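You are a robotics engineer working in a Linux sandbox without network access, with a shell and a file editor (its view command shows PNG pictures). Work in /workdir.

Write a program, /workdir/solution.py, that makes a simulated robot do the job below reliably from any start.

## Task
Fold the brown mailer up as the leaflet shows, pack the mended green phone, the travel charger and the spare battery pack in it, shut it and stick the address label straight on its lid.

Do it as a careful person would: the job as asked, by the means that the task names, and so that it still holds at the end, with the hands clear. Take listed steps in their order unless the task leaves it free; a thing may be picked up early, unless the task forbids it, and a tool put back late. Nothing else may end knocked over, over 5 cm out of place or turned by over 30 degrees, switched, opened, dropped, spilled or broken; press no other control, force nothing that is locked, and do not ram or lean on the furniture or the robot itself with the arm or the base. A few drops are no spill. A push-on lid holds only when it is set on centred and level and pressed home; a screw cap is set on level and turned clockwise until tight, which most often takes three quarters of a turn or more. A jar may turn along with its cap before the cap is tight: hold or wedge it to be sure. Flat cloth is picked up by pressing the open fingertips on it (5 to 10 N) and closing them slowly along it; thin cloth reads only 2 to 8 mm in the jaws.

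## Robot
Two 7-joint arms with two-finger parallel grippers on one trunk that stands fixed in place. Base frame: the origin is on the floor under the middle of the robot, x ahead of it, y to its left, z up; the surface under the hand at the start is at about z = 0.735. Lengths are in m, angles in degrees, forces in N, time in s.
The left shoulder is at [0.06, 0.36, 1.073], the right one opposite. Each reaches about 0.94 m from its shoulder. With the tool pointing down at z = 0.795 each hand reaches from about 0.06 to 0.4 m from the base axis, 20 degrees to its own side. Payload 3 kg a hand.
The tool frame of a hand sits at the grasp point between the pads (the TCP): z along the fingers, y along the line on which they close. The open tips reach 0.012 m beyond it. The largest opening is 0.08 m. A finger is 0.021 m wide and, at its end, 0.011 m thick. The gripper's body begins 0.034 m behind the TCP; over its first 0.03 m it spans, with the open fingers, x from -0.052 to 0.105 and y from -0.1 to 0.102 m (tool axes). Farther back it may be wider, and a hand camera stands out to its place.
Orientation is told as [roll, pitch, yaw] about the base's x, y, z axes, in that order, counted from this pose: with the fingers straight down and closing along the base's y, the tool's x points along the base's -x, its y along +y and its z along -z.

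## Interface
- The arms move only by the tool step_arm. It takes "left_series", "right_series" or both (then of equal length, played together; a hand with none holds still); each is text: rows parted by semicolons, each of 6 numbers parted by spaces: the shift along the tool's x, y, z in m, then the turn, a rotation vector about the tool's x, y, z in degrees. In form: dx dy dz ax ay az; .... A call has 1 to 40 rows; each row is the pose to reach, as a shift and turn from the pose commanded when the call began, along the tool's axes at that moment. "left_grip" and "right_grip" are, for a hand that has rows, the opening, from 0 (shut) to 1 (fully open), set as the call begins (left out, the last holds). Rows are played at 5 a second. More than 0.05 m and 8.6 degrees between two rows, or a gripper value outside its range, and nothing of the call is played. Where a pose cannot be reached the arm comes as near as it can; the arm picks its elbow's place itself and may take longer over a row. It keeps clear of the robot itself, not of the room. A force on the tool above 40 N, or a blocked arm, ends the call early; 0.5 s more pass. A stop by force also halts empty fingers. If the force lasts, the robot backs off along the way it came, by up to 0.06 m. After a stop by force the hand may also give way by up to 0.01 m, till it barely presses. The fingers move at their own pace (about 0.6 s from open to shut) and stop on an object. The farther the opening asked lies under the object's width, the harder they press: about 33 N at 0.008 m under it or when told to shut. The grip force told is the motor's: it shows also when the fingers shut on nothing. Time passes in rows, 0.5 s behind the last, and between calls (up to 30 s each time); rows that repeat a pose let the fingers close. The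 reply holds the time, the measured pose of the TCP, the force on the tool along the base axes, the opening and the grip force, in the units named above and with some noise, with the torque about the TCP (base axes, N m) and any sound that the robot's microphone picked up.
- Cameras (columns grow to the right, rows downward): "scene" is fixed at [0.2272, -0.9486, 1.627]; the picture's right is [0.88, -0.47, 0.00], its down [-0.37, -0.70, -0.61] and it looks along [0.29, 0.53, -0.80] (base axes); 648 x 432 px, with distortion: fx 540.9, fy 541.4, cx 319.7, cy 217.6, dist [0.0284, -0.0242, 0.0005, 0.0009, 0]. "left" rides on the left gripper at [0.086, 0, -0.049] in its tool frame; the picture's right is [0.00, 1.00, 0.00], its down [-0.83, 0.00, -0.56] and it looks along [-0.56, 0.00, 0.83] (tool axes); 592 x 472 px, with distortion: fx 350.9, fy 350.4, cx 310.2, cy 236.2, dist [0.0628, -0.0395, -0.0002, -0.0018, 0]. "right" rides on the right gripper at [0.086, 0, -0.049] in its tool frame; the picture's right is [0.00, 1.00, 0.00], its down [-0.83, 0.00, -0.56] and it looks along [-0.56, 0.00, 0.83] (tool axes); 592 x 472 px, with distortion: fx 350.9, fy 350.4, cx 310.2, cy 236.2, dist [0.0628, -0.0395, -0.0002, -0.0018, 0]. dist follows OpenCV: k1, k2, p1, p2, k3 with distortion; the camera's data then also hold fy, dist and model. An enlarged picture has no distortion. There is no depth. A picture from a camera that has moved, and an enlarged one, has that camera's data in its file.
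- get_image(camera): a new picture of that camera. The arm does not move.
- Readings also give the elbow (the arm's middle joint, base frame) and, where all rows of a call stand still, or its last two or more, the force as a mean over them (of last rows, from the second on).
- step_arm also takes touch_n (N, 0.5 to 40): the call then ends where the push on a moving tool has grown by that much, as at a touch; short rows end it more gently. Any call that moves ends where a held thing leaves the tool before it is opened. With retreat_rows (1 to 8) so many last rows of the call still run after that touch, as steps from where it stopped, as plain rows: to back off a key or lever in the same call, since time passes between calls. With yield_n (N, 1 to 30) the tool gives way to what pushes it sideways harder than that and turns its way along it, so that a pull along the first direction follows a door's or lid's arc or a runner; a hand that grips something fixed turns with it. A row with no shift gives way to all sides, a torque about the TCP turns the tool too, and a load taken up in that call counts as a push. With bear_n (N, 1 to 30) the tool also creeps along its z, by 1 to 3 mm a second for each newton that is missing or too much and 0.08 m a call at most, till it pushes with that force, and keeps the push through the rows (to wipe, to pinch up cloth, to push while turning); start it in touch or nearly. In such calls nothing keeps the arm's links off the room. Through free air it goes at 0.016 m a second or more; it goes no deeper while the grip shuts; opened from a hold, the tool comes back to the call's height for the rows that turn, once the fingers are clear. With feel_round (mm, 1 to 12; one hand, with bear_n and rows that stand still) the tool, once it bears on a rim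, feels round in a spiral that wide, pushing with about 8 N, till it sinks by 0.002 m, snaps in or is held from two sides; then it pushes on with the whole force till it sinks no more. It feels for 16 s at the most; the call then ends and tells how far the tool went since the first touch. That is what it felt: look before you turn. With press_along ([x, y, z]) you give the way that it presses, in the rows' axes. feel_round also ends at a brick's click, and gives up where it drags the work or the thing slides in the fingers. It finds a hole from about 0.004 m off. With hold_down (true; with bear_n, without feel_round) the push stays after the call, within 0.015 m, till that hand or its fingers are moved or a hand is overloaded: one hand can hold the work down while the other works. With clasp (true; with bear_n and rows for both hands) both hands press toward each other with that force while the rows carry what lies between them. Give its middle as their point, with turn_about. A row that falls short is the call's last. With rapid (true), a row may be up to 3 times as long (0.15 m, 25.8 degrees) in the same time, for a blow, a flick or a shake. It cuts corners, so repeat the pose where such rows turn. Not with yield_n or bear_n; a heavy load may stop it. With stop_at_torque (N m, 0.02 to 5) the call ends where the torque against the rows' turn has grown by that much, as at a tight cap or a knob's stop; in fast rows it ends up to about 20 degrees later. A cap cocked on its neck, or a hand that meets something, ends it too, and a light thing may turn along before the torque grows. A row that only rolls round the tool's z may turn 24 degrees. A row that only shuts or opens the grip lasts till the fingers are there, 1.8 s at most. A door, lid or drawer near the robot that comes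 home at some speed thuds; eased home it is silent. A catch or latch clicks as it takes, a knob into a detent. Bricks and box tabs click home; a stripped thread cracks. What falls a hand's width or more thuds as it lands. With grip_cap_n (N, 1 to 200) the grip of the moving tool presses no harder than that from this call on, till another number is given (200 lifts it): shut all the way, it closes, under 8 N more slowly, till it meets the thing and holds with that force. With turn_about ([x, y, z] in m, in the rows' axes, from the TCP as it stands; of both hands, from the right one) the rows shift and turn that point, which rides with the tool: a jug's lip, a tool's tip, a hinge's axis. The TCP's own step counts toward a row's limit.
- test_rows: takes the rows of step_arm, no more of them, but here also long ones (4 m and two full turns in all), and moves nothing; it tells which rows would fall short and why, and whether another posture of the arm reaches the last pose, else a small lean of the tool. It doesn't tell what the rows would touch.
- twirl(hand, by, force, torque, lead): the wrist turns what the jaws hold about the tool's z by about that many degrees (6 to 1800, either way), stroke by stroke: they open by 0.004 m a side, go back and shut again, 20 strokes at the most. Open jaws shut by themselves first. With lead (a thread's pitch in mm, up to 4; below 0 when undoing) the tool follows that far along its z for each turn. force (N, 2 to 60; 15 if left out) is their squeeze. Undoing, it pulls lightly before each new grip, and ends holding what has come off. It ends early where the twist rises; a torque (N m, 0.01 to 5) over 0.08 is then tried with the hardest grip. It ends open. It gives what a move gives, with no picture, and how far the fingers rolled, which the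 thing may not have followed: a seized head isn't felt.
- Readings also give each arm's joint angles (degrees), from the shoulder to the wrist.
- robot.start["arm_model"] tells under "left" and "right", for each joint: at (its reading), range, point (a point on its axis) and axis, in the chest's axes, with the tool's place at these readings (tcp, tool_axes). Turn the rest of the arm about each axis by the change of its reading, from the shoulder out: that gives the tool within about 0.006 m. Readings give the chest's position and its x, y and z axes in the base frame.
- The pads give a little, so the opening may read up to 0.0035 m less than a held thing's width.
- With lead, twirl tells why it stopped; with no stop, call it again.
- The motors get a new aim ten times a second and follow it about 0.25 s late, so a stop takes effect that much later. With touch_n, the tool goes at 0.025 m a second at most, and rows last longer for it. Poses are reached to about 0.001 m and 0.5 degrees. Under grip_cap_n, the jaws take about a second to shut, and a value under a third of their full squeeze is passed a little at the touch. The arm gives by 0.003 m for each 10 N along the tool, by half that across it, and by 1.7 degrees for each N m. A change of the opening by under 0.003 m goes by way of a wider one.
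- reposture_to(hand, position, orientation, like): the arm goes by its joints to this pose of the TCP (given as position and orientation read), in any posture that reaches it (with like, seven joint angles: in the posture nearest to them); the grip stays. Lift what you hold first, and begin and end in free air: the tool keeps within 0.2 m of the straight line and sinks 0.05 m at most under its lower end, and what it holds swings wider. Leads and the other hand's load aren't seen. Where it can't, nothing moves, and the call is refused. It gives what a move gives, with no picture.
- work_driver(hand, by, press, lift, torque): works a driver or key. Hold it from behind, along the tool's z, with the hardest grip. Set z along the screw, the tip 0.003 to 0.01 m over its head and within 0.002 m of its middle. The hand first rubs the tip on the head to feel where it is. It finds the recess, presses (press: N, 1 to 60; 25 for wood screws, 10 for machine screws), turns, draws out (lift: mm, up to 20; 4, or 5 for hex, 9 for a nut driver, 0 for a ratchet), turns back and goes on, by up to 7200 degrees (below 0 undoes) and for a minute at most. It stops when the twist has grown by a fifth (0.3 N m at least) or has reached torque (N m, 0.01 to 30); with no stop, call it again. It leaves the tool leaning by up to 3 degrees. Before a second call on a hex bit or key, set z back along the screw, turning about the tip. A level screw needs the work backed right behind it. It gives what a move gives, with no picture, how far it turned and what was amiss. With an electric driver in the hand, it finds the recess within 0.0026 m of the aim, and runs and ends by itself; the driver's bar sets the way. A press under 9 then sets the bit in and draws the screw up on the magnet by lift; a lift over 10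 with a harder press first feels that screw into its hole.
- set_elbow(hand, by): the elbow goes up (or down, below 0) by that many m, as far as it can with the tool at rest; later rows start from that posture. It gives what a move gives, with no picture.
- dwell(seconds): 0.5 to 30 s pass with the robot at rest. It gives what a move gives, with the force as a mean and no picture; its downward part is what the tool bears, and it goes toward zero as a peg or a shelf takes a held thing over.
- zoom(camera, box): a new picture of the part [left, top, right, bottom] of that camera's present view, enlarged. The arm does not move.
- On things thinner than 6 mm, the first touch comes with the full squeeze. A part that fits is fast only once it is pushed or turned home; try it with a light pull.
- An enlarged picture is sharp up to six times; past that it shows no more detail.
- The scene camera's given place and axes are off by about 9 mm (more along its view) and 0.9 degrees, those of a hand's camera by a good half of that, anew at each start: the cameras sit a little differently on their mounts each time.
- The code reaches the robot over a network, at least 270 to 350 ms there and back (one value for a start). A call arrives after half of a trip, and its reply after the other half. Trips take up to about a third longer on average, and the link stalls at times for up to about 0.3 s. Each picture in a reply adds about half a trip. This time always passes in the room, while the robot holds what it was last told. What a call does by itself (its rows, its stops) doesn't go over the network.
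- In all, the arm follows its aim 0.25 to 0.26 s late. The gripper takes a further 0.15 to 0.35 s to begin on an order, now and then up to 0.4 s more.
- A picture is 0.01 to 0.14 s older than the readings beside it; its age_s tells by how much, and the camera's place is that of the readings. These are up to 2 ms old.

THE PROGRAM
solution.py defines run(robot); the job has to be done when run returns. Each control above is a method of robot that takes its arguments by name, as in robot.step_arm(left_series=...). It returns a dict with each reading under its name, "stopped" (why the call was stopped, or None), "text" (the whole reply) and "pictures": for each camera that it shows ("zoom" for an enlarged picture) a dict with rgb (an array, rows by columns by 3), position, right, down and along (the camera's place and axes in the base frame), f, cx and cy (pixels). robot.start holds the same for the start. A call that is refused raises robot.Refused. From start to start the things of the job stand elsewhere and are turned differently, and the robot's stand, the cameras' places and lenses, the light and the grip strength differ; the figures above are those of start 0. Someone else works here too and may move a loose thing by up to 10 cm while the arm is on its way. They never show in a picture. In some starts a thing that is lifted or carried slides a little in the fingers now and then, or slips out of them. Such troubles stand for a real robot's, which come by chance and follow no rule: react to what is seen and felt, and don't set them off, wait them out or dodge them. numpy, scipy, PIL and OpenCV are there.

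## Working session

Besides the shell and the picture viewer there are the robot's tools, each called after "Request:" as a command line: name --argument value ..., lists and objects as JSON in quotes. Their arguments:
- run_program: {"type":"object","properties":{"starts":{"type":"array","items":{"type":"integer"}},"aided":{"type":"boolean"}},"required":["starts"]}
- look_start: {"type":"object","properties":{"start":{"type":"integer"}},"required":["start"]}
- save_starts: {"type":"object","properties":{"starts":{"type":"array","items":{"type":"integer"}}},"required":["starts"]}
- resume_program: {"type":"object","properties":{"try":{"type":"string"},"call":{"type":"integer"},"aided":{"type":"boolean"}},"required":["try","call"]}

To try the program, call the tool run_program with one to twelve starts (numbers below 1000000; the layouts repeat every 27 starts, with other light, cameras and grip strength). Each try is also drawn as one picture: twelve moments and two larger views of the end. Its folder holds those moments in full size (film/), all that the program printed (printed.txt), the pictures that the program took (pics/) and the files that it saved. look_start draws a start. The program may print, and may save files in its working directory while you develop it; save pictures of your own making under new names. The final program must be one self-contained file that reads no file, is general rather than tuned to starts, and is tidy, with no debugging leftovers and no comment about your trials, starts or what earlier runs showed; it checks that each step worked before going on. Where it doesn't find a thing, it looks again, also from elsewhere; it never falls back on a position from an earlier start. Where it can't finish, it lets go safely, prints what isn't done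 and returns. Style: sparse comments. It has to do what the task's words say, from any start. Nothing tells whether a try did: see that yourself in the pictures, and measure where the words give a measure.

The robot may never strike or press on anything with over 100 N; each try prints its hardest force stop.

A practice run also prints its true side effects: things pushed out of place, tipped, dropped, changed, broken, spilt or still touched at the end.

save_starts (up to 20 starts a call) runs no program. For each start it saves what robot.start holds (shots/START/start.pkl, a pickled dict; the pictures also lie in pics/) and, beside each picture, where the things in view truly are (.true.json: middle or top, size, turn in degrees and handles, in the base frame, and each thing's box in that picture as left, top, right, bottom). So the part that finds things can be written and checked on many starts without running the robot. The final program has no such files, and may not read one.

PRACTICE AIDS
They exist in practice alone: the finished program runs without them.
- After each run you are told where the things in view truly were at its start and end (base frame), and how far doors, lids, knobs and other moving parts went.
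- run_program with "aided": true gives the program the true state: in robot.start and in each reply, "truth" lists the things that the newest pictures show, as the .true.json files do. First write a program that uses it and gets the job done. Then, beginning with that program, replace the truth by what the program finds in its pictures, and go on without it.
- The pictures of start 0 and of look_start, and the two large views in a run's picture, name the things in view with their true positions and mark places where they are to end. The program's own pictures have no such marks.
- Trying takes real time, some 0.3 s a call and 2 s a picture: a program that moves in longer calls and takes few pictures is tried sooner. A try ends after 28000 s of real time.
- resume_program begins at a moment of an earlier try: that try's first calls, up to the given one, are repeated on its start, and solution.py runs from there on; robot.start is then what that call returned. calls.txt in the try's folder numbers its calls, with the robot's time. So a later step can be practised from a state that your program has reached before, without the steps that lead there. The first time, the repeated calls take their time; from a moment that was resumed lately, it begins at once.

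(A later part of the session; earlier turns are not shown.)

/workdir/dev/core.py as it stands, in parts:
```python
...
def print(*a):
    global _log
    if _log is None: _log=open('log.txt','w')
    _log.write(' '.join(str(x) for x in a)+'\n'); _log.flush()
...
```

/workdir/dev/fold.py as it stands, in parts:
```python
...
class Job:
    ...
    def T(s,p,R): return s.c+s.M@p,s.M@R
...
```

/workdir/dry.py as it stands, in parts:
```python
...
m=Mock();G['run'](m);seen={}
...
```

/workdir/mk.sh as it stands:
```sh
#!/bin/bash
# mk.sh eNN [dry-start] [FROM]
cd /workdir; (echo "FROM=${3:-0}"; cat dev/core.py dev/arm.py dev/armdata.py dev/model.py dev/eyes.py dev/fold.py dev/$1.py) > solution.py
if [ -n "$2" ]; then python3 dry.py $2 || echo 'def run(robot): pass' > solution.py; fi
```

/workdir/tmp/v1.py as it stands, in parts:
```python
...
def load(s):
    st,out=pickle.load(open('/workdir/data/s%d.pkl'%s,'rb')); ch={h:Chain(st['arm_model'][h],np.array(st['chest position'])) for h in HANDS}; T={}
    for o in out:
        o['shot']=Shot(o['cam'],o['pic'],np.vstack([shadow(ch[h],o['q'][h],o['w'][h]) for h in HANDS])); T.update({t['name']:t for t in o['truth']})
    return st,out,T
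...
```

```bash
cd /workdir; cat dev/fold.py
```

```text
TIP,BACK=12,11
def heading(a): return np.array([cos(a),sin(a),0.])
def lean(d,t,x=None):
    """Tool axes with the wrist leaning by t toward heading d and the camera toward heading x."""
    return rot(heading(d+90),t)@frame(-UP,x=heading(d if x is None else x))
def drop(R,w=0):
    """How far the fingers reach below the TCP."""
    return TIP*-R[2,2]+9*abs(R[2,0])+(w/2+10)*abs(R[2,1])
def against(P,n,R,w=0):
    """The TCP at which a fingertip touches the point P of a face whose outward normal is n."""
    q=np.tanh(6*R.T@n)
    return P-R@[-9*q[0],-(w/2+10)*q[1],TIP]
def span(a,b,step): return np.linspace(a,b,int(np.ceil(abs(b-a)/step))+1)
STROKES=dict(back=([-32,15,35,52,90,120,150],(-16,9,24,40,77,77,77),(36,34,33,31,30,30,30),(-4,6,10,11,9,9,9),(46,41,39,37,33,30,38),(14,11,15,24,26,24,21)),
    low=([-30,40,88],(55,30,20),(28,30,32),(0,0,0),(43,42,37),(5,5,7)),
    high=([25,90,120,155],(90,)*4,(10,19,19,19),(0,)*4,(46,32,27,33),(25,27,27,27)))
def ear_pose(g,stroke,e,w=0):
    """The pose that has pushed an ear of side g to the angle e, touching it low so that its wall stays up."""
    keys=STROKES[stroke]; k=1 if stroke=='back' else -1
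    a,t,u,r,z=[np.interp(e,keys[0],v) for v in keys[1:]]
    R=Rz(-a)@rot(X,-u)@lean(0,t); Q=rot(X,-k*6); H=vec(90,k*51.3,0)
    along=Q@vec(cos(e),-k*sin(e),0); n=Q@vec(sin(e),k*cos(e),0)
    tip=np.array([(x,y,TIP) for x in(-9,9) for y in((w/2,w/2+10) if w else(-10,10))])*[1,np.sign(heading(90-a)@R[:,1]),1]@R.T
    p=np.linalg.solve([n,along,UP],[n@H+1.5-(tip@n).min(),along@(H-tip.mean(0))+r,z-tip[:,2].min()])
    return p*[g,1,1],R*np.outer([g,1,1],[1,g,1])
class Job:
    def __init__(s,robot):
        s.b=Bot(robot); s.sc=robot.start['pictures'].get('scene') if 'pictures' in robot.start else None
        if s.sc is None: s.sc=s.b.pic('scene',show=False)
        s.A={}; s.c=None; s.M=np.eye(3); s.top=150
    def place(s,c,M): s.c,s.M=s.b.ref=np.array(c,float),M
    def T(s,p,R): return s.c+s.M@p,s.M@R
    def at(s,h): return s.M.T@(s.b.pose(h)[0]-s.c)
    def aim(s,h): return s.M.T@(s.b.cmd[h][0]-s.c),s.M.T@s.b.cmd[h][1]
    def F(s,h): return s.M.T@s.b.force(h)
    def via(s,h,poses,**kw): return s.b.via(h,[s.T(p,R) for p,R in poses],**kw)
    def go(s,h,p,R=None,**kw): return s.via(h,[(p,s.aim(h)[1] if R is None else R)],**kw)
    def shift(s,h,d,**kw): return s.b.shift(h,s.M@d,**kw)
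    def touch(s,h,d,*a): return s.b.touch(h,s.M@d,*a)
    def rise(s,h):
        p=s.aim(h)[0]
        if p[2]<s.top-5: s.go(h,vec(p[0],p[1],s.top))
    def fly(s,h,p,R,*ahead,grip=None,then=()):
        s.rise(h)
        s.b.fly(h,[s.T(*w) for w in((vec(p[0],p[1],max(p[2],s.top)),R),(p,R))+ahead]+list(then))
        if p[2]<s.top: s.go(h,p,R,grip=grip)
    def rep(s,tag,*pts,half=60,fit=False):
        seen={}
        for P in pts:
            u,v=project(s.sc,s.c+s.M@vec(*P)); hh=half*2/3
            u=np.clip(u,half,648-half); v=np.clip(v,hh,432-hh)
            s.b.pic('scene',[u-half,v-hh,u+half,v+hh],show=False); seen.update(s.b.truth)
        new={short(k):t['now'] for k,t in seen.items() if 'now' in t}; m=seen.get('brown mailer')
        if fit and m: s.place(*blank_pose(list(seen.values())))
        print('>>',tag,' '.join('%s=%.0f'%kv for kv in sorted(new.items()) if abs(kv[1])>2.9 and not(kv[0] in('RFE','RBE') and -14<kv[1]<0)),m and (m['centre'],m['yaw'],m['tilt']))
        if m and not fit and not getattr(s,'free',0) and(norm(vec(*m['centre'])[:2]*1000-s.c[:2])>7 or m['tilt']>5): raise Trouble('box moved')
    def hold(s,h,p,R,force=30,grip=70):
        b=s.b; p=vec(*p)
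        s.go(h,p+UP*(drop(R,grip)+9),R,grip=grip,hold=1)
        b.touch(h,-UP*16)
        down=[float(v) for v in -R.T@UP]
        b.shift(h,0,hold=4,bear_n=force*.8,hold_down=True,press_along=down)
        side=b.force(h)*[1,1,0]
        b.shift(h,side/2.4,step=.7,hold=3,bear_n=force,hold_down=True,press_along=down)
    def let_go(s,h,up=15):
        b=s.b; b.sync(h); b.shift(h,UP*(up+22),step=14); b.sync(h)
    def level(s,h,z,tol=.5):
        for i in range(3):
            d=z-s.at(h)[2]
            if abs(d)<tol: break
            s.shift(h,UP*d*.8,hold=2,step=2)
    def pry(s,h,H,U,L,R,ang,push,shrink=0):
        """Lifts a flat panel's edge by friction. H: a point of its hinge, U: outward, L: its length."""
        P=lambda u,z:H+(u+BACK)*U+(z+TIP)*UP
        for attempt in range(3):
            s.via(h,[(P(L+7,25),R),(P(L+6,5),R),(P(L+6,2.5),R)],grip=0,hold=3)
            s.level(h,TIP-.3)
            for i in range(2):
                s.touch(h,-U*((s.at(h)-P(L-6,0))@U),2.5,1)
                if (s.at(h)-P(L,0))@U<3.5: break
            s.level(h,TIP-.8)
            for i in range(5):
                d=push-s.F(h)@U
                if d<.15*push: break
                s.shift(h,-U*min(d/2.6,3),step=1,hold=2)
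            p0=s.aim(h)[0]; off=U*((s.at(h)-P(L,0))@U+.5)
            arc=lambda a:U*((L-shrink*a/ang)*cos(a)-L)+UP*(L-shrink*a/ang)*sin(a)
            s.via(h,[(p0+arc(a),R) for a in 57/L*np.array([.6,1.5,2.7,4,5.5])],hold=1)
            s.via(h,[(p0+arc(a),R) for a in span(420/L,ang,130/L)],hold=2)
            held=s.F(h)@U>1 or abs(H[0])>100
            s.rep('pried %s'%held,H+U*L*.4+UP*20)
            s.via(h,[(P(0,0)+off+U*(L*cos(a)+1+(ang-a)*.3)+UP*(L*sin(a)+1),R) for a in span(ang*.9,ang*.1,500/L)])
            if held: return off
        raise Trouble('panel would not lift')
    def crease(s,h,pose,k,goal):
        """Presses a long wall over, till the fingertip's place tells that it lies at the goal angle."""
        a=goal-6
        s.via(h,[pose(v) for v in span(132,a,2)],hold=2)
        for i in range(5):
            R=s.M.T@s.b.pose(h)[1]; tip=s.at(h)+R[:,2]*TIP
            edge=max((tip+R[:,j]*d for j,w in((0,10),(1,10.5)) for d in(-w,w)),key=lambda p:-k*p[1])
            now=181.6-np.degrees(np.arctan2(edge[2],51.3-k*edge[1])); print('   wall %.1f'%now)
            if now>goal-.8 or norm(s.F(h))>32: break
            a+=min(goal-now,4); s.via(h,[pose(a)],step=1.5,hold=2)
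    def front_wall(s):
        h,g='left','right'; H=vec(55,-51.3,0); U=-Y; L=60.4; s.A['FW']=None
        R=lean(0,0); RH=lean(122,28)
        s.fly(h,H+U*80+UP*150,R,(H+U*80,R),(H-U*30+UP*40,R)); s.fly(g,vec(-38,20,150),RH,(vec(-38,20,15),RH)); s.hold(g,(-38,20,0),RH)
        off=s.pry(h,H,U,L,R,42,11)
        s.let_go(g); s.hold(g,(-45,150,0),RH)
        P=lambda u,z:H+off+(u+BACK)*U+(z+TIP)*UP
        def arc(a):
            if a<=90: return P(L*cos(a)+1.5*sin(a)-np.interp(a,[15,30,60,90],[1,3,1,0]),L*sin(a)-np.interp(a,[15,45,90],[9,10,10]))
            r=np.interp(a,[90,120],[50,55]); return P(r*cos(a)+1.5*sin(a),r*sin(a)-1.5*cos(a))
        s.via(h,[(arc(15)+U*6,R)]+[(arc(a),R) for a in span(15,130,4)])
        s.crease(h,lambda a:(arc(a),R),-1,151); s.rep('FW bent',(0,-30,20))
        s.b.sync(h)
        s.via(h,[(arc(a),R) for a in span(135,80,12)]+[(arc(80)+UP*40,R)])
        s.let_go(g,100); s.A['FW']=83
    def pinch(s,h,p,R,w=40,up=45):
        s.via(h,[(p-R[:,2]*up,R),(p,R)],grip=w,hold=1)
        s.shift(h,UP*0,grip=0,hold=4)
        if not 0.5<s.b.width(h)<14: raise Trouble('nothing between the fingers')
    def release(s,h,w=40,up=45):
        s.shift(h,UP*0,grip=w,hold=3); s.shift(h,-s.aim(h)[1][:,2]*up)
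    def carried(s,p,R,c,yaw):
        c=np.r_[c,s.c[2]]; y0=rotvec(s.M)[2]; turn=(yaw-y0+160)%360-160
        n=int(max(abs(turn)/4,norm(c-s.c)/12))+1
        return [(s.c+(c-s.c)*k+Rz(y0+turn*k)@p,Rz(y0+turn*k)@R) for k in np.linspace(0,1,n+1)]
    def carry(s,h,c,yaw):
        s.b.via(h,s.carried(*s.aim(h),c,yaw)[1:],hold=1); s.place(np.r_[c,s.c[2]],Rz(yaw))
    def back_wall(s):
        h,g='right','left'; H=vec(-15,51.3,0); U=Y; L=215.7; s.A['BW']=None
        R=lean(0,0,0); RH=lean(-58,28)
        s.via(g,[(vec(48,135,130),RH)]); s.hold(g,(48,135,0),RH)
        s.fly(h,vec(-42,285,150),R,(vec(-42,285,10),R),(vec(-15,285,20),lean(90,30)))
        s.pry(h,vec(-42,212.2,0),U,54.8,R,52,11); s.rep('flap rest',(0,200,20))
        s.shift(h,vec(0,15,10))
        RH=lean(-25,28); s.let_go(g,30); s.go(g,vec(170,0,60),RH); s.hold(g,(170,0,0),RH,grip=60)
        def pose(a):
            t=np.interp(a,[3,10,25,45,77,90,105,150],[28,32,40,50,57,48,32,10]); R=lean(90,t)
            r=np.interp(a,[5,15,30,45,60,77,90,105,120,150],[L-12,L-16,L-18,L-24,L-38,165,120,56,54,55])
            along=U*cos(a)+UP*sin(a); out=U*sin(a)-UP*cos(a)
            return H+along*r+out*1.5-R@vec(-10,0,TIP),R
        p,R=pose(4); p[2]=drop(R)+4.5
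        s.via(h,[(p+U*24+UP*10,R),(p+U*22+UP*2,R),(p+U*18,R),(p+U*9,R),(p,R)]+[pose(a) for a in span(5.5,20,1.5)]); s.rep('BW 20',(0,130,20),half=90)
        s.via(h,[pose(a) for a in span(22,77,3)]); s.rep('BW 77',(0,70,80))
        s.via(h,[pose(a) for a in span(78,105,2)]); s.rep('BW 105',(0,30,80))
        s.via(h,[pose(a) for a in span(108,130,3)])
        s.crease(h,pose,1,151); s.rep('BW bent',(0,0,20))
        s.b.sync(h)
        s.via(h,[pose(a) for a in span(135,105,6)]+[(pose(105)[0]+U*d,lean(90,32)) for d in(10,20,35,60)])
        s.top=290; s.A.update(BW=88,L=2,TF=26); s.rep('BW rest',(0,30,60),half=90)
    def turn_box(s,h,x,c,yaw,cam=180):
        R=lean(-90,5,cam); p=vec(x,-51.3,0)+R[:,2]*-48; Ra=lean(-90,20,cam); way=[(p+vec(0,-22,40),Ra),(p+vec(0,-5,14),lean(-90,12,cam))]
        s.fly(h,p+vec(0,-45,70),Ra,then=s.carried(p,R,c,yaw)[::6],grip=40); s.via(h,way); s.pinch(h,p,R,up=0); s.carry(h,c,yaw)
        s.shift(h,UP*0,grip=40,hold=3); s.via(h,way[::-1]+[(p+vec(0,-55,80),Ra)])
    def ears(s,g):
        h='right'; k='LR'[g>0]; s.A[k+'BE']=None
        W=60 if g<0 else 46; back=lambda e,w=W:ear_pose(g,'back',e,w); low=lambda e:ear_pose(g,'low',e); high=lambda e:ear_pose(g,'high',e)
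        p,R=back(-27,76)
        s.fly(h,p+vec(g*70,0,60),R,(p,R),back(50),back(150),low(0),high(150),(vec(g*235,-22,12),high(150)[1]),grip=76)
        s.via(h,[(p+vec(g*35,0,8),R),(p+vec(g*10,0,2),R),(p,R)]); s.rep('back ear start',(g*90,30,30),half=45)
        s.via(h,[back(e,76) for e in span(-27,2,6)]); s.via(h,[back(e) for e in span(10,156,6)],grip=W,hold=1,soft=True); s.rep('back ear bent',(g*90,30,30),half=45)
        p,R=back(85)
        s.via(h,[back(e) for e in span(145,85,12)]+[(p-R[:,2]*45,R),(vec(g*135,-95,100),low(-30)[1])]); s.rep('back ear rest',(g*70,50,30),half=45)
        s.A[k+'BE']=85; s.A[k+'FE']=None
        p,R=low(-30)
        s.via(h,[(p+vec(g*15,-10,50),R)],grip=0,hold=2)
        s.via(h,[(p+vec(0,-3,8),R),(p,R)]+[low(e) for e in span(-30,82,7)]); s.rep('front ear 88',(g*90,-30,30),half=45)
        p,R=high(25)
        s.via(h,[low(e) for e in (70,50,30)]+[(p+vec(g*12,-8,8),R),(p,R)]); s.rep('front ear between',(g*90,-30,30),half=45)
        s.via(h,[high(e) for e in span(25,100,7)],hold=1); s.rep('front ear 100',(g*90,-30,30),half=45)
        s.via(h,[high(e) for e in span(105,155,7)],hold=1); s.rep('front ear bent',(g*90,-30,30),half=45)
        s.via(h,[high(e) for e in span(145,90,12)]+[(high(90)[0]+vec(g*15,0,d),R) for d in(0,55)]); s.rep('front ear rest',(g*90,-30,30),(g*70,50,30),half=45)
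        s.A[k+'FE']=85
    def walls(s,tag): s.rep(tag,(0,0,30),half=45)
    def square_up(s,g):
        h='right'; R=lean(-90,18 if g<0 else 8); x=g*50; s.A['FW']=s.A['BW']=None
        s.via(h,[(vec(g*130,-100,70),R),(vec(x,-100,52),R),(vec(x,-80,56),R),(vec(x,-63,56),R)],hold=1); s.walls('FW pushed')
        s.via(h,[(vec(x,-70,56),R),(vec(x,-85,60),R),(vec(x,-85,260),R),(vec(x,125,260),R),(vec(x,125,200),R),(vec(x,70,202),R),(vec(x,45,202),R),(vec(x,25,202),R)],hold=1); s.walls('BW pushed')
        s.via(h,[(vec(x,35,205),R),(vec(x,50,215),R),(vec(x,60,260),R),(vec(g*230,-20,260),R)]); s.walls('squared')
        s.A.update(FW=87,BW=87)
    def side(s,g):
        k='LR'[g>0]; s.A[k+'OW']=None
        h='right'; U=X*g; H=vec(g*93.2,-10,0); L=126.2; R=lean(0,0,-90); tilt=20 if g<0 else 4; R1=lean(-90,tilt); s.b.sounds=''
        s.go(h,vec(g*236,-24,80),R); s.walls('ears done')
        off=s.pry(h,vec(g*158,-24,0),U,61.4,R,48,9); s.shift(h,vec(g*10,0,20)); s.rep('side pried',(g*150,0,10),half=45)
        if g<0: s.square_up(g)
        P=lambda u,z,w=0:H+off+(u+BACK+w/2)*U+(z+TIP)*UP
        def arc(k):
            ow,curl,d,low,out,fwd=[np.interp(k,[0,10,20,30,40,50],v) for v in((0,0,24,50,74,92),(13,35,35,35,32,28),(0,0,0,3,16,24),(9,9,9,7,0,0),(10,16,26,26,12,0),(0,0,0,4,14,20))]
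            a=ow+curl; E=H+off+U*(63*cos(ow)+(63-d)*cos(a)+d/16*sin(a))+UP*(63*sin(ow)+(63-d)*sin(a)-d/16*cos(a))
            Q=rot(Y,g*out)@lean(-90,fwd*tilt/20)
            return E+rot(Y,g*out)@(U*BACK+UP*(TIP-low)),Q
        p,Q=arc(0)
        s.via(h,[(p+U*10+UP*45,Q),(p+U*9+UP*8,Q),(p+U*7+UP*1,Q)]+[arc(k) for k in span(0,20,1.2)]); s.rep('side 24',(g*150,0,30))
        s.via(h,[arc(k) for k in span(21,50,1.2)]); s.rep('side up',(g*90,0,50)); s.walls('')
        R=R1
        def over(f,w):
            u=-3.3-40*sin(f)+5.5*cos(f); z=61+40*cos(f)+5.5*sin(f)
            return P(u,z,w)
        s.via(h,[(over(f,0),R) for f in span(30,45,5)]); s.rep('side 45',(g*90,0,50)); s.walls('')
        for w in(20,40,60): s.go(h,over(45,w),grip=w,hold=1)
        s.via(h,[(over(f,60),R) for f in span(50,95,5)]); s.rep('side 95',(g*90,0,50)); s.walls('')
        mid=lambda w,z:H+off*.5+U*(2.3-w/2)+UP*(z+TIP)
        for w,z in((52,53),(44,45),(44,33),(34,31)): s.go(h,mid(w,z),grip=w,hold=1,step=4,soft=True)
        s.rep('side rolled',(g*90,0,30),half=45)
    def lock(s,g):
        h='right'; k='LR'[g>0]; tilt=20 if g<0 else 4; R=lean(-90,tilt); s.b.sounds=''
        mid=lambda w,z:vec(g*(95.5-w/2),-10,z+TIP)
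        seat=63.6-34*cos(tilt)+21*sin(tilt)
        for attempt in range(4):
            for i in range(3):
                if not s.go(h,mid(11,seat-6),grip=0,hold=5,step=4,soft=True,grip_cap_n=200)['stopped']: break
            s.go(h,mid(11,seat-23),step=2,hold=2,soft=True,grip_cap_n=(10,13,8,11)[attempt]); s.rep('side pressed',(g*90,0,30),half=45)
            if not s.b.last['stopped'] and s.F(h)[2]<31: s.shift(h,UP*max(-4,(s.F(h)[2]-34)/3.1),step=1,hold=2,soft=True); s.rep('side pressed',(g*90,0,30),half=45)
            s.go(h,mid(11,seat-15),grip=15,hold=2,step=4,soft=True,grip_cap_n=200)
            s.go(h,mid(11,seat-25),step=2,soft=True,touch_n=24); s.rep('side home',(g*90,0,30),half=45)
            if s.b.heard('click'): break
        else: raise Trouble('no click')
        s.shift(h,-R[:,2]*80); s.rep('side rest',(g*90,0,30),half=45)
        s.A.update({k+'OW':90,k+'WT':90,k+'IW':90})
    def lid_back(s):
        h='right'; R=lean(-90,12); s.A['L']=None
        P=lambda a:(vec(55,51.3+94*sin(a)-1.5,61+94*cos(a))-R@vec(-9,0,TIP),R)
        s.via(h,[(vec(75,-30,170),R),P(-8)]+[P(a) for a in span(0,80,5)],grip=0,hold=2); s.rep('lid back',(0,60,80))
        s.via(h,[P(a) for a in span(70,20,10)]+[(vec(75,40,220),R)]); s.rep('lid rest',(0,60,80)); s.A['L']=-36; s.top=240
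    def put(s,c,yaw,w,low,p,Rs):
        """Takes the thing at c across the axis at heading yaw and sets it down in the box."""
        h='right'; b=s.b; c=vec(c[0],c[1],c[2]+TIP+low); up=vec(c[0],c[1],s.c[2]+170); best=None
        for cam,R,bonus in Rs:
            Rp=lean(0,0,yaw+cam); pw,Rw=s.T(p,R); over=vec(pw[0],pw[1],up[2]); d=(rotvec(Rw@Rp.T)[2]+180)%360-180
            for turn in (d,d-360*np.sign(d)):
                if abs(turn)>290: continue
                way=[(up+(over-up)*k,Rz(turn*k)@Rp) for k in np.linspace(0,1,int(abs(turn)/40)+3)]+[(over,Rw),(pw+UP*22,Rw)]
                path=[(up,Rp),(c,Rp)]+way; f=b.posture(h,path)
                if f and(best is None or f[0][0]+bonus-abs(turn)/60>best[0]): best=f[0][0]+bonus-abs(turn)/60,path,pw
        score,path,pw=best; s.rise(h); b.fly(h,path)
        b.go(h,c+UP*30,grip=w+26,hold=1); b.exact(h,c)
        b.shift(h,0,grip=0,hold=4)
        if abs(b.width(h)-w)>5: raise Trouble('missed')
        b.shift(h,UP*40,hold=4); print('   weight',b.force(h))
        b.via(h,path[2:],step=30,hold=3); b.shift(h,s.M@((p-s.at(h))*[1,1,0]),hold=1)
        b.shift(h,-UP*(b.pose(h)[0]-pw)[2],step=4,hold=2,soft=True); s.rep('set down',(0,0,20),half=45)
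        b.shift(h,0,grip=w+7,hold=3); b.shift(h,-s.b.cmd[h][1][:,2]*70+UP*20); s.rep('let go',(0,0,20),half=45)
    def lid_frame(s,tilt): return vec(0,51.3+61*cos(s.A['BW']),61*sin(s.A['BW'])),rot(X,tilt)
    def fork(s,g,tilt,angle,back=0):
        H,Q=s.lid_frame(tilt); d=90-90*g-g*angle; R=rot(X,max(tilt,tilt*.3))@lean(d,32,d)
        return H+Q@(vec(g*82,0,59)+heading(d)*38)-R[:,2]*back,R
    def straddle(s,g,tilt,u,v):
        H,Q=s.lid_frame(tilt); R=Q@lean(90-90*g,72,270-90*g)
        return H+Q@vec(g*(82-u),v,56)-R[:,2]*TIP,R
    def wings(s):
        T=8; rest=s.A['BW']-90+s.A['L']; s.A['L']=None
        for g,h in((1,'right'),(-1,'left')):
            t=rest if g>0 else T
            s.fly(h,*s.fork(g,t,0,70),s.fork(g,T,0),s.fork(g,T,40),s.fork(g,T,80),grip=60)
            s.via(h,[s.fork(g,t,0,70),s.fork(g,t,0)],grip=60,hold=1); s.shift(h,UP*0,grip=16 if g>0 else 6,hold=3,loose=True)
            if g>0:
                s.via(h,[s.fork(g,a,0) for a in span(t,T,5)],hold=1,loose=True); s.shift(h,UP*0,grip=0,hold=3,loose=True)
            s.rep('wing held',(0,50,110),half=70,fit=True)
        for g,h in((-1,'left'),(1,'right')):
            s.via(h,[s.fork(g,T,a) for a in span(0,80,6)],grip=6,hold=2,loose=True); s.rep('wing turned',(g*82,50,110),half=50)
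            s.via(h,[s.fork(g,T,a) for a in span(74,36,6)],loose=True)
            s.via(h,[s.fork(g,T,36),s.fork(g,T,36,45)],grip=24,loose=True); s.rep('wing free',(g*82,50,110),half=50)
            s.via(h,[s.fork(g,T,10,130)]); p,R=s.straddle(g,T,-130,0)
            s.b.fly(h,[s.T(*w) for w in((p+UP*50,R),s.straddle(g,T,-52,5),s.straddle(g,T,28,-2))])
            s.via(h,[s.straddle(g,T,-75,0),s.straddle(g,T,-52,5)],grip=30,hold=1)
            s.via(h,[s.straddle(g,T,u,v) for u,v in((-35,3),(-10,-9),(10,-11),(28,-11))],step=6,hold=1,loose=True); s.rep('wing pushed',(g*82,50,110),half=50)
            s.go(h,*s.straddle(g,T,28,-2),grip=0,grip_cap_n=12,step=2,hold=4,loose=True); s.rep('wing squeezed',(g*82,50,110),half=50)
        s.unsqueeze('right',1,T)
    def unsqueeze(s,h,g,T):
        s.go(h,*s.straddle(g,T,28,-11),grip=34,grip_cap_n=200,hold=2,loose=True)
        s.via(h,[s.straddle(g,T,-10,-11),s.straddle(g,T,-60,0)],step=12,loose=True); s.rep('wing rest',(g*82,50,110),half=50)
    def corner(s,tilt,deep,cam,x=25):
        H,Q=s.lid_frame(tilt); R=Q@rot(X,-36)@lean(0,0,cam)
        return H+Q@vec(x,0,100)+R[:,2]*(deep-TIP),R
    def shut(s):
        h='right'; T=8; W=40; cam=0; D=25
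        s.shift(h,vec(30,-20,60)); s.top=270; s.rep('before flap',(0,0,50),half=90,fit=True); print(s.b.truth.get('leaflet'))
        s.fly(h,*s.corner(T,-60,cam),s.corner(T,D,cam),s.corner(66,D,cam),(vec(25,-20,75),lean(90,10,cam)),grip=W)
        s.via(h,[s.corner(T,-35,cam)],grip=W); s.via(h,[s.corner(T,D,cam)],step=5,hold=2,loose=True); s.rep('flap folded',(0,30,130),half=70)
        s.unsqueeze('left',-1,T); s.shift('left',vec(-30,0,60))
        for a,e in((T,24),(24,45),(45,66)):
            s.via(h,[s.corner(t,D,cam) for t in span(a,e,2)],hold=1,loose=True); s.rep('lid %d'%e,(0,0,80),half=60)
        def press(tilt):
            H,Q=s.lid_frame(tilt); R=rot(X,np.interp(tilt,[66,78,90],[30,0,-5]))@lean(0,0,cam)
            return H+Q@vec(25,1.5,69)-R@vec(0,W/2*np.sign(R[1,1]),TIP),R
        s.via(h,[press(t) for t in span(67,80,1.5)],hold=1,loose=True); s.rep('lid 80',(0,0,60),half=50)
        s.via(h,[press(t) for t in span(82,96,2)],hold=2,soft=True,touch_n=15); s.rep('lid 90',(0,0,60),half=50)
        s.shift(h,UP*60,step=15); s.rep('lid rest',(0,0,60),half=50)
    def take_label(s,L,yaw):
        h='left'; b=s.b; F=heading(yaw); R=frame(F*cos(42)-UP*sin(42),x=np.cross(UP,F)); P=lambda d,z:(L+F*(d-40)+UP*z,R)
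        b.fly(h,[P(-50,60),P(0,8),P(-35,100),s.T(*s.label_pose(0,90)),s.T(*s.label_pose(1))])
        b.go(h,*P(-25,8),grip=34); b.exact(h,*P(1,7)); b.shift(h,0,grip=0,hold=5,soft=True)
        b.via(h,[P(-7,21),P(-30,62)],step=4,loose=True); b.via(h,[P(-35,100)],loose=True)
    def label_pose(s,k,up=0):
        R=frame(Y*cos(42)-UP*sin(42),x=-X); span_,high=[np.interp(k,[0,.25,.5,.75,1],v) for v in((49,57,63,67,68),(50,39,28,18,10))]
        return vec(20,41-span_,62+high+up)-R[:,2]*TIP,R
    def lay_label(s):
        h,g='left','right'; RG=lean(60,52); tip=lambda z:vec(22,27,62+z+drop(RG,0))-RG[:,2]*TIP*[1,1,0]
        s.via(h,[s.label_pose(0,90),s.label_pose(0,12)],step=25,loose=True); p,R=s.label_pose(0,6); s.b.exact(h,*s.T(p,R)); s.rep('label over',(20,0,70),half=50); print(s.b.truth.get('address label'))
        for k in(0,.25,.5,.75,1):
            s.via(h,[s.label_pose(k)],step=3,hold=1,loose=True); s.rep('label %.2f'%k,(20,0,70),half=50); print(s.b.truth.get('address label'))
        s.b.fly(g,[s.T(tip(0)+vec(130,40,80),RG),s.T(tip(0),RG)])
        s.via(g,[(tip(30)+vec(40,40,0),RG),(tip(6),RG)],grip=0,hold=1); s.shift(g,-UP*10,step=2,hold=2); s.rep('label pinned',(20,0,70),half=50)
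        p,R=s.label_pose(1)
        s.go(h,p+R[:,1]*np.sign(R[2,1])*4,grip=9,hold=2,loose=True); s.rep('label open',(20,0,70),half=50)
        s.shift(h,-Y*14+UP*2,step=2,loose=True); s.rep('label left',(20,0,70),half=50)
        s.shift(h,-Y*20+UP*6,step=3,loose=True); s.rep('label left',(20,0,70),half=50); print(s.b.truth.get('address label'))
        s.shift(h,vec(-60,-20,80)); s.b.go(h,vec(400,100,1000))
        s.shift(g,UP*50,step=10); R=lean(0,0,0)
        s.go(g,vec(20,31,100),R,grip=0)
        s.via(g,[(vec(x,y,62+TIP+dz+.045*(y-50)),R) for y in(28,0,-28) for x in(3,37) for dz in(6,0,-3,-3,6)],step=8); s.shift(g,UP*60); s.rep('label pressed',(20,0,70),half=50); print(s.b.truth.get('address label'))
```

```bash
cd /workdir; cat dev/e22.py dev/e23.py dev/e24.py dev/e25.py; cat tmp/v1.py; cat dry.py; cat l.sh l2.sh m.py; ls runs | tail -30
```

```text
ITEMS={'mended green phone':[(558,-632,735),1],'travel charger':[(399,-657,735),134],'spare battery pack':[(644,-739,735),92]}
def put(s,name,*a):
    for i in range(3):
        zoom_at(s.b,'scene',s.sc,vec(*ITEMS[name][0]),60)
        if name in s.b.truth: t=s.b.truth[name]; ITEMS[name]=[(t['centre'][0]*1000,t['centre'][1]*1000,735),t['yaw']]
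        c,yaw=ITEMS[name]
        try: return s.put(vec(*c)-heading(yaw+90)*8*('charger' in name),yaw,*a)
        except Trouble as e: print(e); s.b.shift('right',vec(0,-60,150))
def run(robot):
    j=s=Job(robot); h='right'; s.top=290; b=s.b; s.A.update(FW=83,BW=83,LOW=90,LWT=85,LIW=95,ROW=90,RWT=85,RIW=95,LFE=90,LBE=90,RFE=90,RBE=90,TF=20)
    if robot.start['time']<1:
        j.place(vec(612,-305,738.5),Rz(-90)); j.fly('right',vec(90,-10,130),lean(-90,4)); j.fly('left',vec(-91,-41,130),lean(198,34,198))
    else: j.place(vec(540,-280,738.5),Rz(0)); j.rep('resumed',(0,0,20),half=130,fit=True)
    def s0():
        RH=j.aim("left")[1]; b.sync("left"); b.shift("left",0,hold=4,bear_n=30,hold_down=True,press_along=[float(v) for v in -RH.T@UP])
        s.lid_back(); s.let_go('left',60); b.go('left',vec(400,100,1000),R0)
    def s1():
        R=lean(0,0,-90)
        if FROM<1: put(s,'spare battery pack',44,6,vec(27,0,31),[(90,R,0),(-90,R,0)])
        put(s,'travel charger',36,7,vec(-23,0,31),[(90,R,0),(-90,R,4)])
    def s2():
        put(s,'mended green phone',48,2,vec(0,4,44),[(c,lean(-90,15,k),0) for c in(90,-90) for k in(0,)])
    s.free=1
    steps=[s0,s1,s2,s.wings,s.shut]
    if FROM>0: s.A['L']=-36; s.top=240
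    for i in range(FROM,len(steps)):
        j.step=i; print('>> STEP',i,'at time',j.b.last['time']); j.rep('',(0,0,20),half=90,fit=True); steps[i]()
def run(robot):
    j=Job(robot)
    def s0():
        j.front_wall(); j.rep('FW rest',(0,0,20),half=90,fit=True)
        j.b.shift('right',vec(0,-120,50))
        j.pinch('left',vec(28,-54,47),lean(0,0)); j.carry('left',(550,-240),160); j.release('left')
    def s1():
        j.back_wall()
        j.let_go('left',60); j.b.go('left',vec(400,50,1000),R0)
        j.shift('right',vec(0,40,30))
    def s2():
        j.turn_box('right',-35,(530,-310),90); j.rep('turned',(0,0,20),half=90,fit=True)
        RH=lean(0,30,180)
        j.fly('left',vec(168,0,120),RH); j.hold('left',(168,0,0),RH,grip=60)
    def s3(): j.ears(-1)
    def s4(): j.side(-1)
    def s4b(): j.lock(-1)
    def s7b(): j.lock(1)
    def s8():
        j.let_go('left',30); j.shift('left',vec(-90,0,40)); j.turn_box('right',40,(480,-330),-90,0); j.rep('moved',(0,0,20),half=90,fit=True)
        j.shift('right',vec(60,0,0)); RH=lean(198,34,198); j.go('left',vec(-120,-50,130),RH); j.hold('left',(-91,-41,63),RH,grip=0)
    def s9():
        h='right'; R=lean(-90,15,-90); P=lambda a:against(vec(50,51.3+70*sin(a)-1.5,61+70*cos(a)),vec(0,-cos(a),sin(a)),R)
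        j.A.update(L=None); j.via(h,[(vec(50,-30,135),R),(P(-5),R)],grip=0)
        for a in range(0,80,15): j.via(h,[(P(v),R) for v in span(a,a+15,4)],hold=2); j.rep('lid',(0,60,80),half=70)
        j.via(h,[(P(v),R) for v in span(85,0,8)],hold=2); j.rep('lid',(0,60,80),half=70)
    def s5():
        j.let_go('left',60); j.b.go('left',vec(400,100,1000),R0)
        j.turn_box('right',0+30,(610,-305),-90,0); j.rep('turned',(0,0,20),half=90,fit=True)
        j.shift('right',vec(120,0,0))
    def s5b():
        RH=lean(198,34,198)
        j.fly('left',vec(-120,-50,130),RH); j.hold('left',(-91,-41,63),RH,grip=0)
    def s6(): j.ears(1)
    def s7(): j.side(1)
    steps=[s0,s1,s2,s3,s4,s4b,s5,s5b,s6,s7,s7b,s8,s9]
    if robot.start['time']<1: j.place(*blank_pose(robot.start['truth'])); k=0
    else: k=FROM; j.place(vec(540,-280,738.5),Rz(0)); j.rep('resumed',(0,0,20),half=130,fit=True)
    if k>0: j.A['FW']=83
    if k>5: j.A.update(LOW=90,LWT=90,LIW=90,LFE=90,LBE=90)
    if k>1: j.top=290; j.A.update(BW=87,TF=26)
    if k in(3,4,5,8,9,10,12): RH=j.aim("left")[1]; j.b.sync("left"); j.b.shift("left",0,hold=4,bear_n=30,hold_down=True,press_along=[float(v) for v in -RH.T@UP])
    for i in range(k,len(steps)):
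        j.step=i; print('>> STEP',i,'at time',j.b.last['time']); j.rep('',(0,0,20),half=90,fit=True); steps[i]()
def run(robot):
    j=s=Job(robot); b=s.b; s.top=150; s.free=1; s.A.update(FW=83,BW=88,L=95,LOW=90,ROW=90,LWT=90,RWT=90,LIW=90,RIW=90,TF=88,LLW=93,RLW=93,LFE=90,RFE=90,LBE=90,RBE=90)
    j.place(vec(627,-318,738.5),Rz(-90.6)); h='right'
    if robot.start['time']<1: b.go('left',vec(400,150,1000)); j.fly('right',vec(25,-28,130),lean(0,0,0))
    if FROM<1:
        R=lean(0,0,-90); s.go(h,vec(0,80,120),R,grip=80); s.go(h,vec(0,80,38),R); s.go(h,vec(0,-5,38),R,step=10); s.go(h,vec(0,20,38)); s.go(h,vec(0,20,130))
        if robot.start['time']<1: j.place(vec(560,-318,738.5),Rz(-90.6))
        b.go('right',vec(560,-560,1000)); b.shift('left',UP*80)
    s.rep('moved',(0,0,30),half=90,fit=True); print('>> STEP 1 at time',b.last['time'])
    s.take_label(vec(466,21,810.3),-5); s.lay_label()
    b.fly('right',[(vec(540,-330,980),rpy2R([0,34,0]))]); b.pic('right')
def view(P,a,off,dist):
    R=lean(a+180,34-off,a); return P+dist*(heading(a)*sin(off)+UP*cos(off))-R@vec(86,0,-49),R
def run(robot):
    j=Job(robot); b=j.b; out=[]; T={t['name']:t for t in robot.start['truth']}
    def snap(cam,tag,box=None):
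        p=b.pic(cam,box,show=False); out.append(dict(tag=tag,cam=cam,pic=p,truth=list(b.truth.values()),q={h:b.joints(h) for h in HANDS},w={h:float(b.width(h)) for h in HANDS})); T.update(b.truth)
    def look(tag,*a):
        b.fly('right',[view(*a)]); robot.dwell(seconds=.5); snap('right',tag)
    b.go('left',vec(430,250,1030),R0)
    look('first',vec(580,-400,737),180,15,480); snap('scene','first')
    c,M=blank_pose(list(T.values())); P=c+M@vec(0,60,0)
    for a,off,d in((180,30,380),(105,15,400),(-80,15,400)): look('cal',P,a,off,d)
    F=vec(*T['label feeder']['centre'])*1000 if 'label feeder' in T else vec(580,0,770)
    look('items',vec(F[0]+10,F[1]-700,737),180,12,420); snap('scene','items')
    for n in('mended green phone','travel charger','spare battery pack'):
        if n in T: look(n,vec(*T[n]['centre'])*1000,-100,10,230)
    look('label',F+vec(-40,0,40),215,20,260)
    pickle.dump((robot.start,out),open('data.pkl','wb'))
    if min(abs(T[n]['centre'][1]*1000-F[1]+325) for n in T if n.split()[-1] in('phone','charger','pack'))<295: return
    s=j; s.place(c,M); h='right'; x0,y0=F[0]+15,F[1]-325; goal=vec(np.clip(x0-90,420,570),min(y0+60,-245),738.5); S=vec(min(x0-30,590),y0,738.5); mid=vec(0,38,0)
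    y1=rotvec(M)[2]; turn=(185-y1+180)%360-180; a=c+M@mid; e=goal+Rz(185)@mid
    way=[(a,y1),(S,y1)]+[(S,y1+t) for t in span(0,turn,10)[1:]]+[(e,y1+turn)]
    opts=[]
    for g in(1,-1):
        for cam in(0,180):
            p=vec(g*126,170.6,11); R=lean(0,0,g*13+cam); path=[(o+Rz(y)@(p+UP*3-mid),Rz(y)@R) for o,y in way]
            f=b.posture(h,[s.T(p+UP*140,R)]+path); opts.append((f[0][0],p,R,path)); print(g,cam,f[0][0])
    _,p,R,path=max(opts,key=lambda o:o[0]); s.free=1
    s.fly(h,p+UP*25,R,then=path,grip=74); b.exact(h,*s.T(p+UP*4,R)); s.level(h,11,.3); s.rep('open',p,half=40)
    s.shift(h,UP*0,grip=0,hold=5); s.rep('shut',p,half=40); s.shift(h,UP*3,hold=1)
    b.via(h,path[1:],step=14,ang=4,hold=1,soft=True); s.place(goal,Rz(185)); print('goal',goal); s.rep('carried',(0,40,0),half=130)
    s.shift(h,-UP*2,hold=1); s.shift(h,UP*0,grip=72,hold=3); s.shift(h,UP*80); s.rep('left',(0,40,0),half=130)
import pickle,sys,numpy as np,time,cv2
G={};exec(open('/workdir/solution.py').read(),G);globals().update({k:v for k,v in G.items() if k not in('print','__builtins__')})
def load(s):
    st,out=pickle.load(open('/workdir/data/s%d.pkl'%s,'rb')); ch={h:Chain(st['arm_model'][h],np.array(st['chest position'])) for h in HANDS}; T={}
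    for o in out:
        o['shot']=Shot(o['cam'],o['pic'],np.vstack([shadow(ch[h],o['q'][h],o['w'][h]) for h in HANDS])); T.update({t['name']:t for t in o['truth']})
    return st,out,T
def draw(shot,state,k=2):
    im=cv2.resize(np.uint8(shot.rgb[...,::-1]*255),None,fx=k,fy=k); E=Edges(shot,state); e=E.evidence(np.linspace(-1.5,1.5,5)).max(1) if len(E.k) else []
    for uv,g in zip(E.uv,e): cv2.circle(im,tuple(np.int32(((uv+.5)*k-.5)*8)),10,(0,255,0) if g>.42 else(0,0,255),-1,shift=3)
    return im
S=[0,1,2,4,5,6,10,11,13,15,18,19]
if __name__=='__main__':
  for s in S:
    st,out,T=load(s); c,M=blank_pose(list(T.values())); yaw=rotvec(M)[2]; t0=time.time()
    first=out[0]['shot']; cal=[o['shot'] for o in out if o['tag']=='cal']; sc=[o['shot'] for o in out if o['cam']=='scene']
    a=search([first],dict(x=560,y=-410,yaw=0),190,178,10); t1=time.time(); a=refine([first],a,dict(x=20,y=20,yaw=5))
    cam=lambda n,r,t:{(n,i):r if i<3 else t for i in range(6)}
    b=refine([first]+cal,a,dict(x=20,y=20,yaw=5,**{}) |cam('right',.5,5),(8,6,4,2,1,1))
    z=refine([first]+cal,b,dict(x=20,y=20,yaw=5,z=5)|cam('right',.5,5),(2,1,1))
    e=lambda v:np.array([v['x']-c[0],v['y']-c[1],(v['yaw']-yaw+180)%360-180])
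    print(s,e(a),np.round(e(b),2).tolist(),'z %.1f'%z['z'],np.array([b['right',i] for i in range(6)]),['%.2f'%support([k],b)[0] for k in [first]+cal],'%.1f %.1f'%(t1-t0,time.time()-t1))
    if s==6: cv2.imwrite('/workdir/tmp/m.png',draw(cal[1],b))
"""kinematic dry run of solution.py: python3 dry.py START"""
import sys,pickle,json,os,numpy as np
os.chdir('/workdir/tmp')
G={};exec(open('/workdir/solution.py').read(),G)
K=int(os.environ.get('K',0));S=int(sys.argv[1]);st=pickle.load(open('/workdir/shots/%d/start.pkl'%S,'rb'))
t=json.load(open('/workdir/shots/%d/pics/000_scene.true.json'%S));st['truth']=t if isinstance(t,list) else t['things']
class Mock:
    class Refused(Exception): pass
    def __init__(s):
        s.start=st;s.F=[0,0,0];s._n=1;s.t=0;s.ch={h:G['Chain'](st['arm_model'][h],np.array(st['chest position'])) for h in G['HANDS']}
        s.q={h:np.array(st[h+'_joint angles']) for h in s.ch};s.w={h:.08 for h in s.ch}
        s.p={h:(np.array(st[h+'_position'])*1000,G['rpy2R'](st[h+'_orientation'])) for h in s.ch};s.ming=999
    def reply(s,text='',stopped=None):
        s._n+=1;r={'time':s.t,'text':text,'stopped':stopped}
        for h in s.ch: r.update({h+'_position':s.p[h][0]/1000,h+'_orientation':G['R2rpy'](s.p[h][1]),h+'_force':s.F,h+'_torque':[0,0,0],h+'_gripper_width':max(s.w[h],.002),h+'_gripper_force':0,h+'_joint angles':s.q[h]})
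        return r
    def step_arm(s,**k):
        rows={h:[np.array(r.split(),float) for r in k[h+'_series'].split(';')] for h in s.ch if h+'_series' in k};p0=dict(s.p);txt='';stop=None
        n=len(list(rows.values())[0]);assert n<=40
        if 'touch_n' in k: n=max(1,n*2//3);stop='touch';txt='as much as was asked'
        for h in rows:
            if h+'_grip' in k: s.w[h]=k[h+'_grip']*.08;assert 0<=s.w[h]<=.08
        bad=0;g=999
        for i in range(n):
            for h,v in rows.items():
                new=(p0[h][0]+p0[h][1]@v[i][:3]*1000,p0[h][1]@G['Rot'].from_rotvec(v[i][3:],degrees=True).as_matrix())
                d=G['rotvec'](s.p[h][1].T@new[1])
                assert G['norm'](new[0]-s.p[h][0])<=50.01 and G['norm'](d)<=(8.6 if G['norm'](d[:2])>.01 else 24),'row too long'
                s.p[h]=new;s.q[h],e=s.ch[h].ik(*new,s.q[h],n=12);bad=max(bad,e)
            for h in rows: s.check(h,*s.p[h],s.q[h])
            a,b=[s.ch[h].balls(s.q[h]) for h in s.ch];D=np.linalg.norm(a[:,None,:3]-b[None,:,:3],axis=2)-a[:,None,3]-b[None,:,3]
            if D.min()<g: g=D.min();ij=np.unravel_index(D.argmin(),D.shape);pair=(int(ij[0]),int(ij[1]))
        s.ming=min(s.ming,g)
        if (bad>2 or g<45) and getattr(JOB[0],'step',0)>=K: print('!! call',s._n+1,list(rows),'ik %.0f gap %.0f'%(bad,g),*[s.q[h].round().astype(int) for h in rows],*(pair if g<45 else ()))
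        s.t+=n*.2+1;return s.reply(txt,stop)
    def reposture_to(s,hand,position,orientation,like=None):
        for w in G['interp'](s.p[hand],(np.array(position)*1000,G['rpy2R'](orientation)),30,20): s.check(hand,*w)
        s.q[hand]=np.array(like);s.p[hand]=(np.array(position)*1000,G['rpy2R'](orientation));s.t+=3;return s.reply()
    worst={};cl={}
    def check(s,h,p,R,q=None):
        if not JOB or getattr(JOB[0],'step',0)<K or JOB[0].c is None or getattr(JOB[0],'carrying',0): return
        j=JOB[0];key=repr(sorted(j.A.items()))
        if key not in s.cl:
            def ok(k): return k is None or (j.A.get(k,0) is not None and ok(G['PANELS'][k][0]))
            s.cl[key]={k:v for k,v in G['panel_cloud']({k:v or 0 for k,v in j.A.items()},6).items() if ok(k)}
        p,R=j.M.T@(p-j.c),j.M.T@R
        if p[2]>330: return
        for k,v in s.cl[key].items():
            f,b,c=G['hand_dist'](p,R,s.w[h]*1000,v)
            if np.abs(v[:,2]).max()<1: f=9
            arm=99
            if q is not None and np.abs(v[:,2]).max()>100:
                B=s.ch[h].balls(q)[len(G['HAND_BALLS']):];arm=(np.linalg.norm((v@j.M.T+j.c)[:,None]-B[None,:,:3],axis=2)-B[:,3]).min()
            if np.abs(v[:,2]).max()<1: c+=3
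            for nm,x,lim in(('finger',f,0),('body',b,5),('cam',c,7),('arm',arm,15)):
                kk=(s._n+1,h,k,nm)
                if x<lim and x<s.worst.get(kk,(99,))[0]: s.worst[kk]=(x,p)
    def dwell(s,seconds): s.t+=seconds;return s.reply()
    def get_image(s,camera,box=None):
        r=s.reply();r['pictures']={camera:st['pictures'][camera]};T=[dict(x) for x in st['truth']]
        names={x['name'] for x in T}
        for k in('front wall','back wall','lid','tuck flap'):
            if 'brown mailer '+k not in names and len(sys.argv)>2: T.append({'name':'brown mailer '+k,'now':0})
        for x in T:
            if 'now' in x and len(sys.argv)>2: x['now']=float(sys.argv[2])
        r['truth']=T;return r
    zoom=get_image
if 'Job' in G: G['Job'].F=lambda s,h:np.array([20.,20.,20.])*np.sign(s.at(h)+1e-3)
if 'Job' in G: G['Job'].rep=lambda s,*a,**k:None
G['Bot'].heard=lambda s,w:True
G['Bot'].width=lambda s,h:type('W',(float,),{'__sub__':lambda a,b:0.})(max(2,s.last[h+'_gripper_width']*1000))
JOB=[]
if 'Job' in G:
    _i=G['Job'].__init__
    def init(s,r): _i(s,r);JOB.append(s)
    G['Job'].__init__=init
    _c=G['Job'].carry
    def carry(s,*a,**k):
        s.carrying=1;r=_c(s,*a,**k);s.carrying=0;return r
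    G['Job'].carry=carry
m=Mock();G['run'](m);seen={}
for k,v in m.worst.items(): seen.setdefault(k[1:],[]).append('#%d:%.0f'%(k[0],v[0]))
[print('  near',*k,*v) for k,v in seen.items()];print('dry ok gap %.0f'%m.ming,m._n,'calls',round(m.t),'s')
#!/usr/bin/env python3
import sys,glob,re
d=sorted(glob.glob('/workdir/runs/*_*'))[-1]; print(d)
calls=[l.split() for l in open(d+'/calls.txt') if l[0].isdigit()]
for l in open(d+'/log.txt').read().split('\n'):
    m=re.search(r'at time ([0-9.]+)',l)
    if m: l+=' = call '+min(calls,key=lambda c:abs(float(c[1])-float(m.group(1))))[0]
    print(l[:220])
print(''.join(open(d+'/printed.txt').readlines()[-1:]))
#!/bin/bash
/workdir/l.sh | grep -v "   q " | sed -E 's/ (L|R)(BE|FE|OW|WT|IW)=[0-9-]+//g' | cut -c1-${1:-150} | grep -vE "^#.*err \[ *-?[012]\.[0-9]? +-?[012]\.[0-9]? +-?[012]\.[0-9]? ?\] 0.. F \[ ?-?[01]\.[0-9]? +-?[01]\.[0-9]? +-?[01]\.[0-9]? ?\] w [0-9.]+ g [0-9]+ $"
import sys,glob,cv2,numpy as np,os
d=sorted(glob.glob('/workdir/runs/*_*'))[-1]
a=sys.argv[1:]
if a and a[0].startswith('r'): d=glob.glob('/workdir/runs/%s_*'%a[0][1:].zfill(3))[0]; a=a[1:]
fs=[f for f in sorted(glob.glob(d+'/pics/*.png')) if not os.path.basename(f).startswith('000')]
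if a:
    sel=[]
    for x in a:
        if ':' in x:
            q=[int(v) if v else None for v in x.split(':')]; sel+=fs[slice(*q)]
        else: sel.append(fs[int(x)])
    fs=sel
n=len(fs);cols=1 if n==1 else 2 if n<=4 else 3 if n<=9 else 4;w={1:640,2:600,3:440,4:350}[cols];h=int(w*.72)
ims=[]
for f in fs:
    im=cv2.imread(f);k=min(w/im.shape[1],h/im.shape[0]);im=cv2.resize(im,None,fx=k,fy=k,interpolation=cv2.INTER_AREA)
    o=np.zeros((h,w,3),np.uint8);o[:im.shape[0],:im.shape[1]]=im[:h,:w];cv2.putText(o,os.path.basename(f)[:-4],(3,16),0,.55,(0,255,255),2);ims.append(o)
while len(ims)%cols: ims.append(ims[0]*0)
cv2.imwrite('/workdir/tmp/m.png',np.vstack([np.hstack(ims[i:i+cols]) for i in range(0,len(ims),cols)]));print(d,n)
072_start7
073_start7
074_start7
075_start7
076_start7
077_start7
078_start7
079_start7
080_start7
081_start7
082_start7
083_start7
084_start7
085_start7
086_start7
087_start7
088_start7
089_start7
090_start0
090_start1
090_start10
090_start11
090_start13
090_start15
090_start18
090_start19
090_start2
090_start4
090_start5
090_start6
```

```bash
cd /workdir; cat > tmp/show.py <<'E'
import sys; sys.path.insert(0,'/workdir/tmp')
from v1 import *
s=int(sys.argv[1]); st,out,T=load(s)
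ims=[]
for o in out:
    im=cv2.resize(o['pic']['rgb'][...,::-1],(444,354),interpolation=cv2.INTER_AREA).copy(); cv2.putText(im,o['tag'][:14],(3,16),0,.55,(0,255,255),2); ims.append(im)
while len(ims)%4: ims.append(ims[0]*0)
cv2.imwrite('/workdir/tmp/m.png',np.vstack([np.hstack(ims[i:i+4]) for i in range(0,len(ims),4)]))
for k,t in T.items():
    if 'brown mailer ' not in k: print(k,t.get('centre'),t.get('size'),t.get('yaw'),t.get('tilt'))
E
./mk.sh e0; OMP_NUM_THREADS=1 python3 tmp/show.py 6
```

```text
brown mailer [0.633, -0.465, 0.739] [0.186, 0.103, 0.003] 160.0 0
mended green phone [0.483, -0.638, 0.747] [0.048, 0.112, 0.016] -170.0 1
travel charger [0.7, -0.617, 0.751] [0.036, 0.061, 0.021] 77.0 10
spare battery pack [0.836, -0.61, 0.743] [0.044, 0.062, 0.017] -79.0 0
address label [0.619, 0.02, 0.81] [0.062, 0.08, 0.0] -88.0 0
thumb nut [0.615, 0.225, 0.744] [0.028, 0.028, 0.014] 90.0 0
screen press base [0.577, 0.35, 0.774] [0.13, 0.17, 0.075] -90.0 0
label feeder [0.662, 0.021, 0.772] [0.12, 0.118, 0.075] -88.0 0
pressure plate [0.755, 0.17, 0.749] [0.058, 0.124, 0.01] -90.0 0
yellow rubber pad [0.755, 0.26, 0.747] [0.058, 0.124, 0.005] -90.0 0
cross bar [0.575, 0.513, 0.741] [0.02, 0.114, 0.008] -90.0 0
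```

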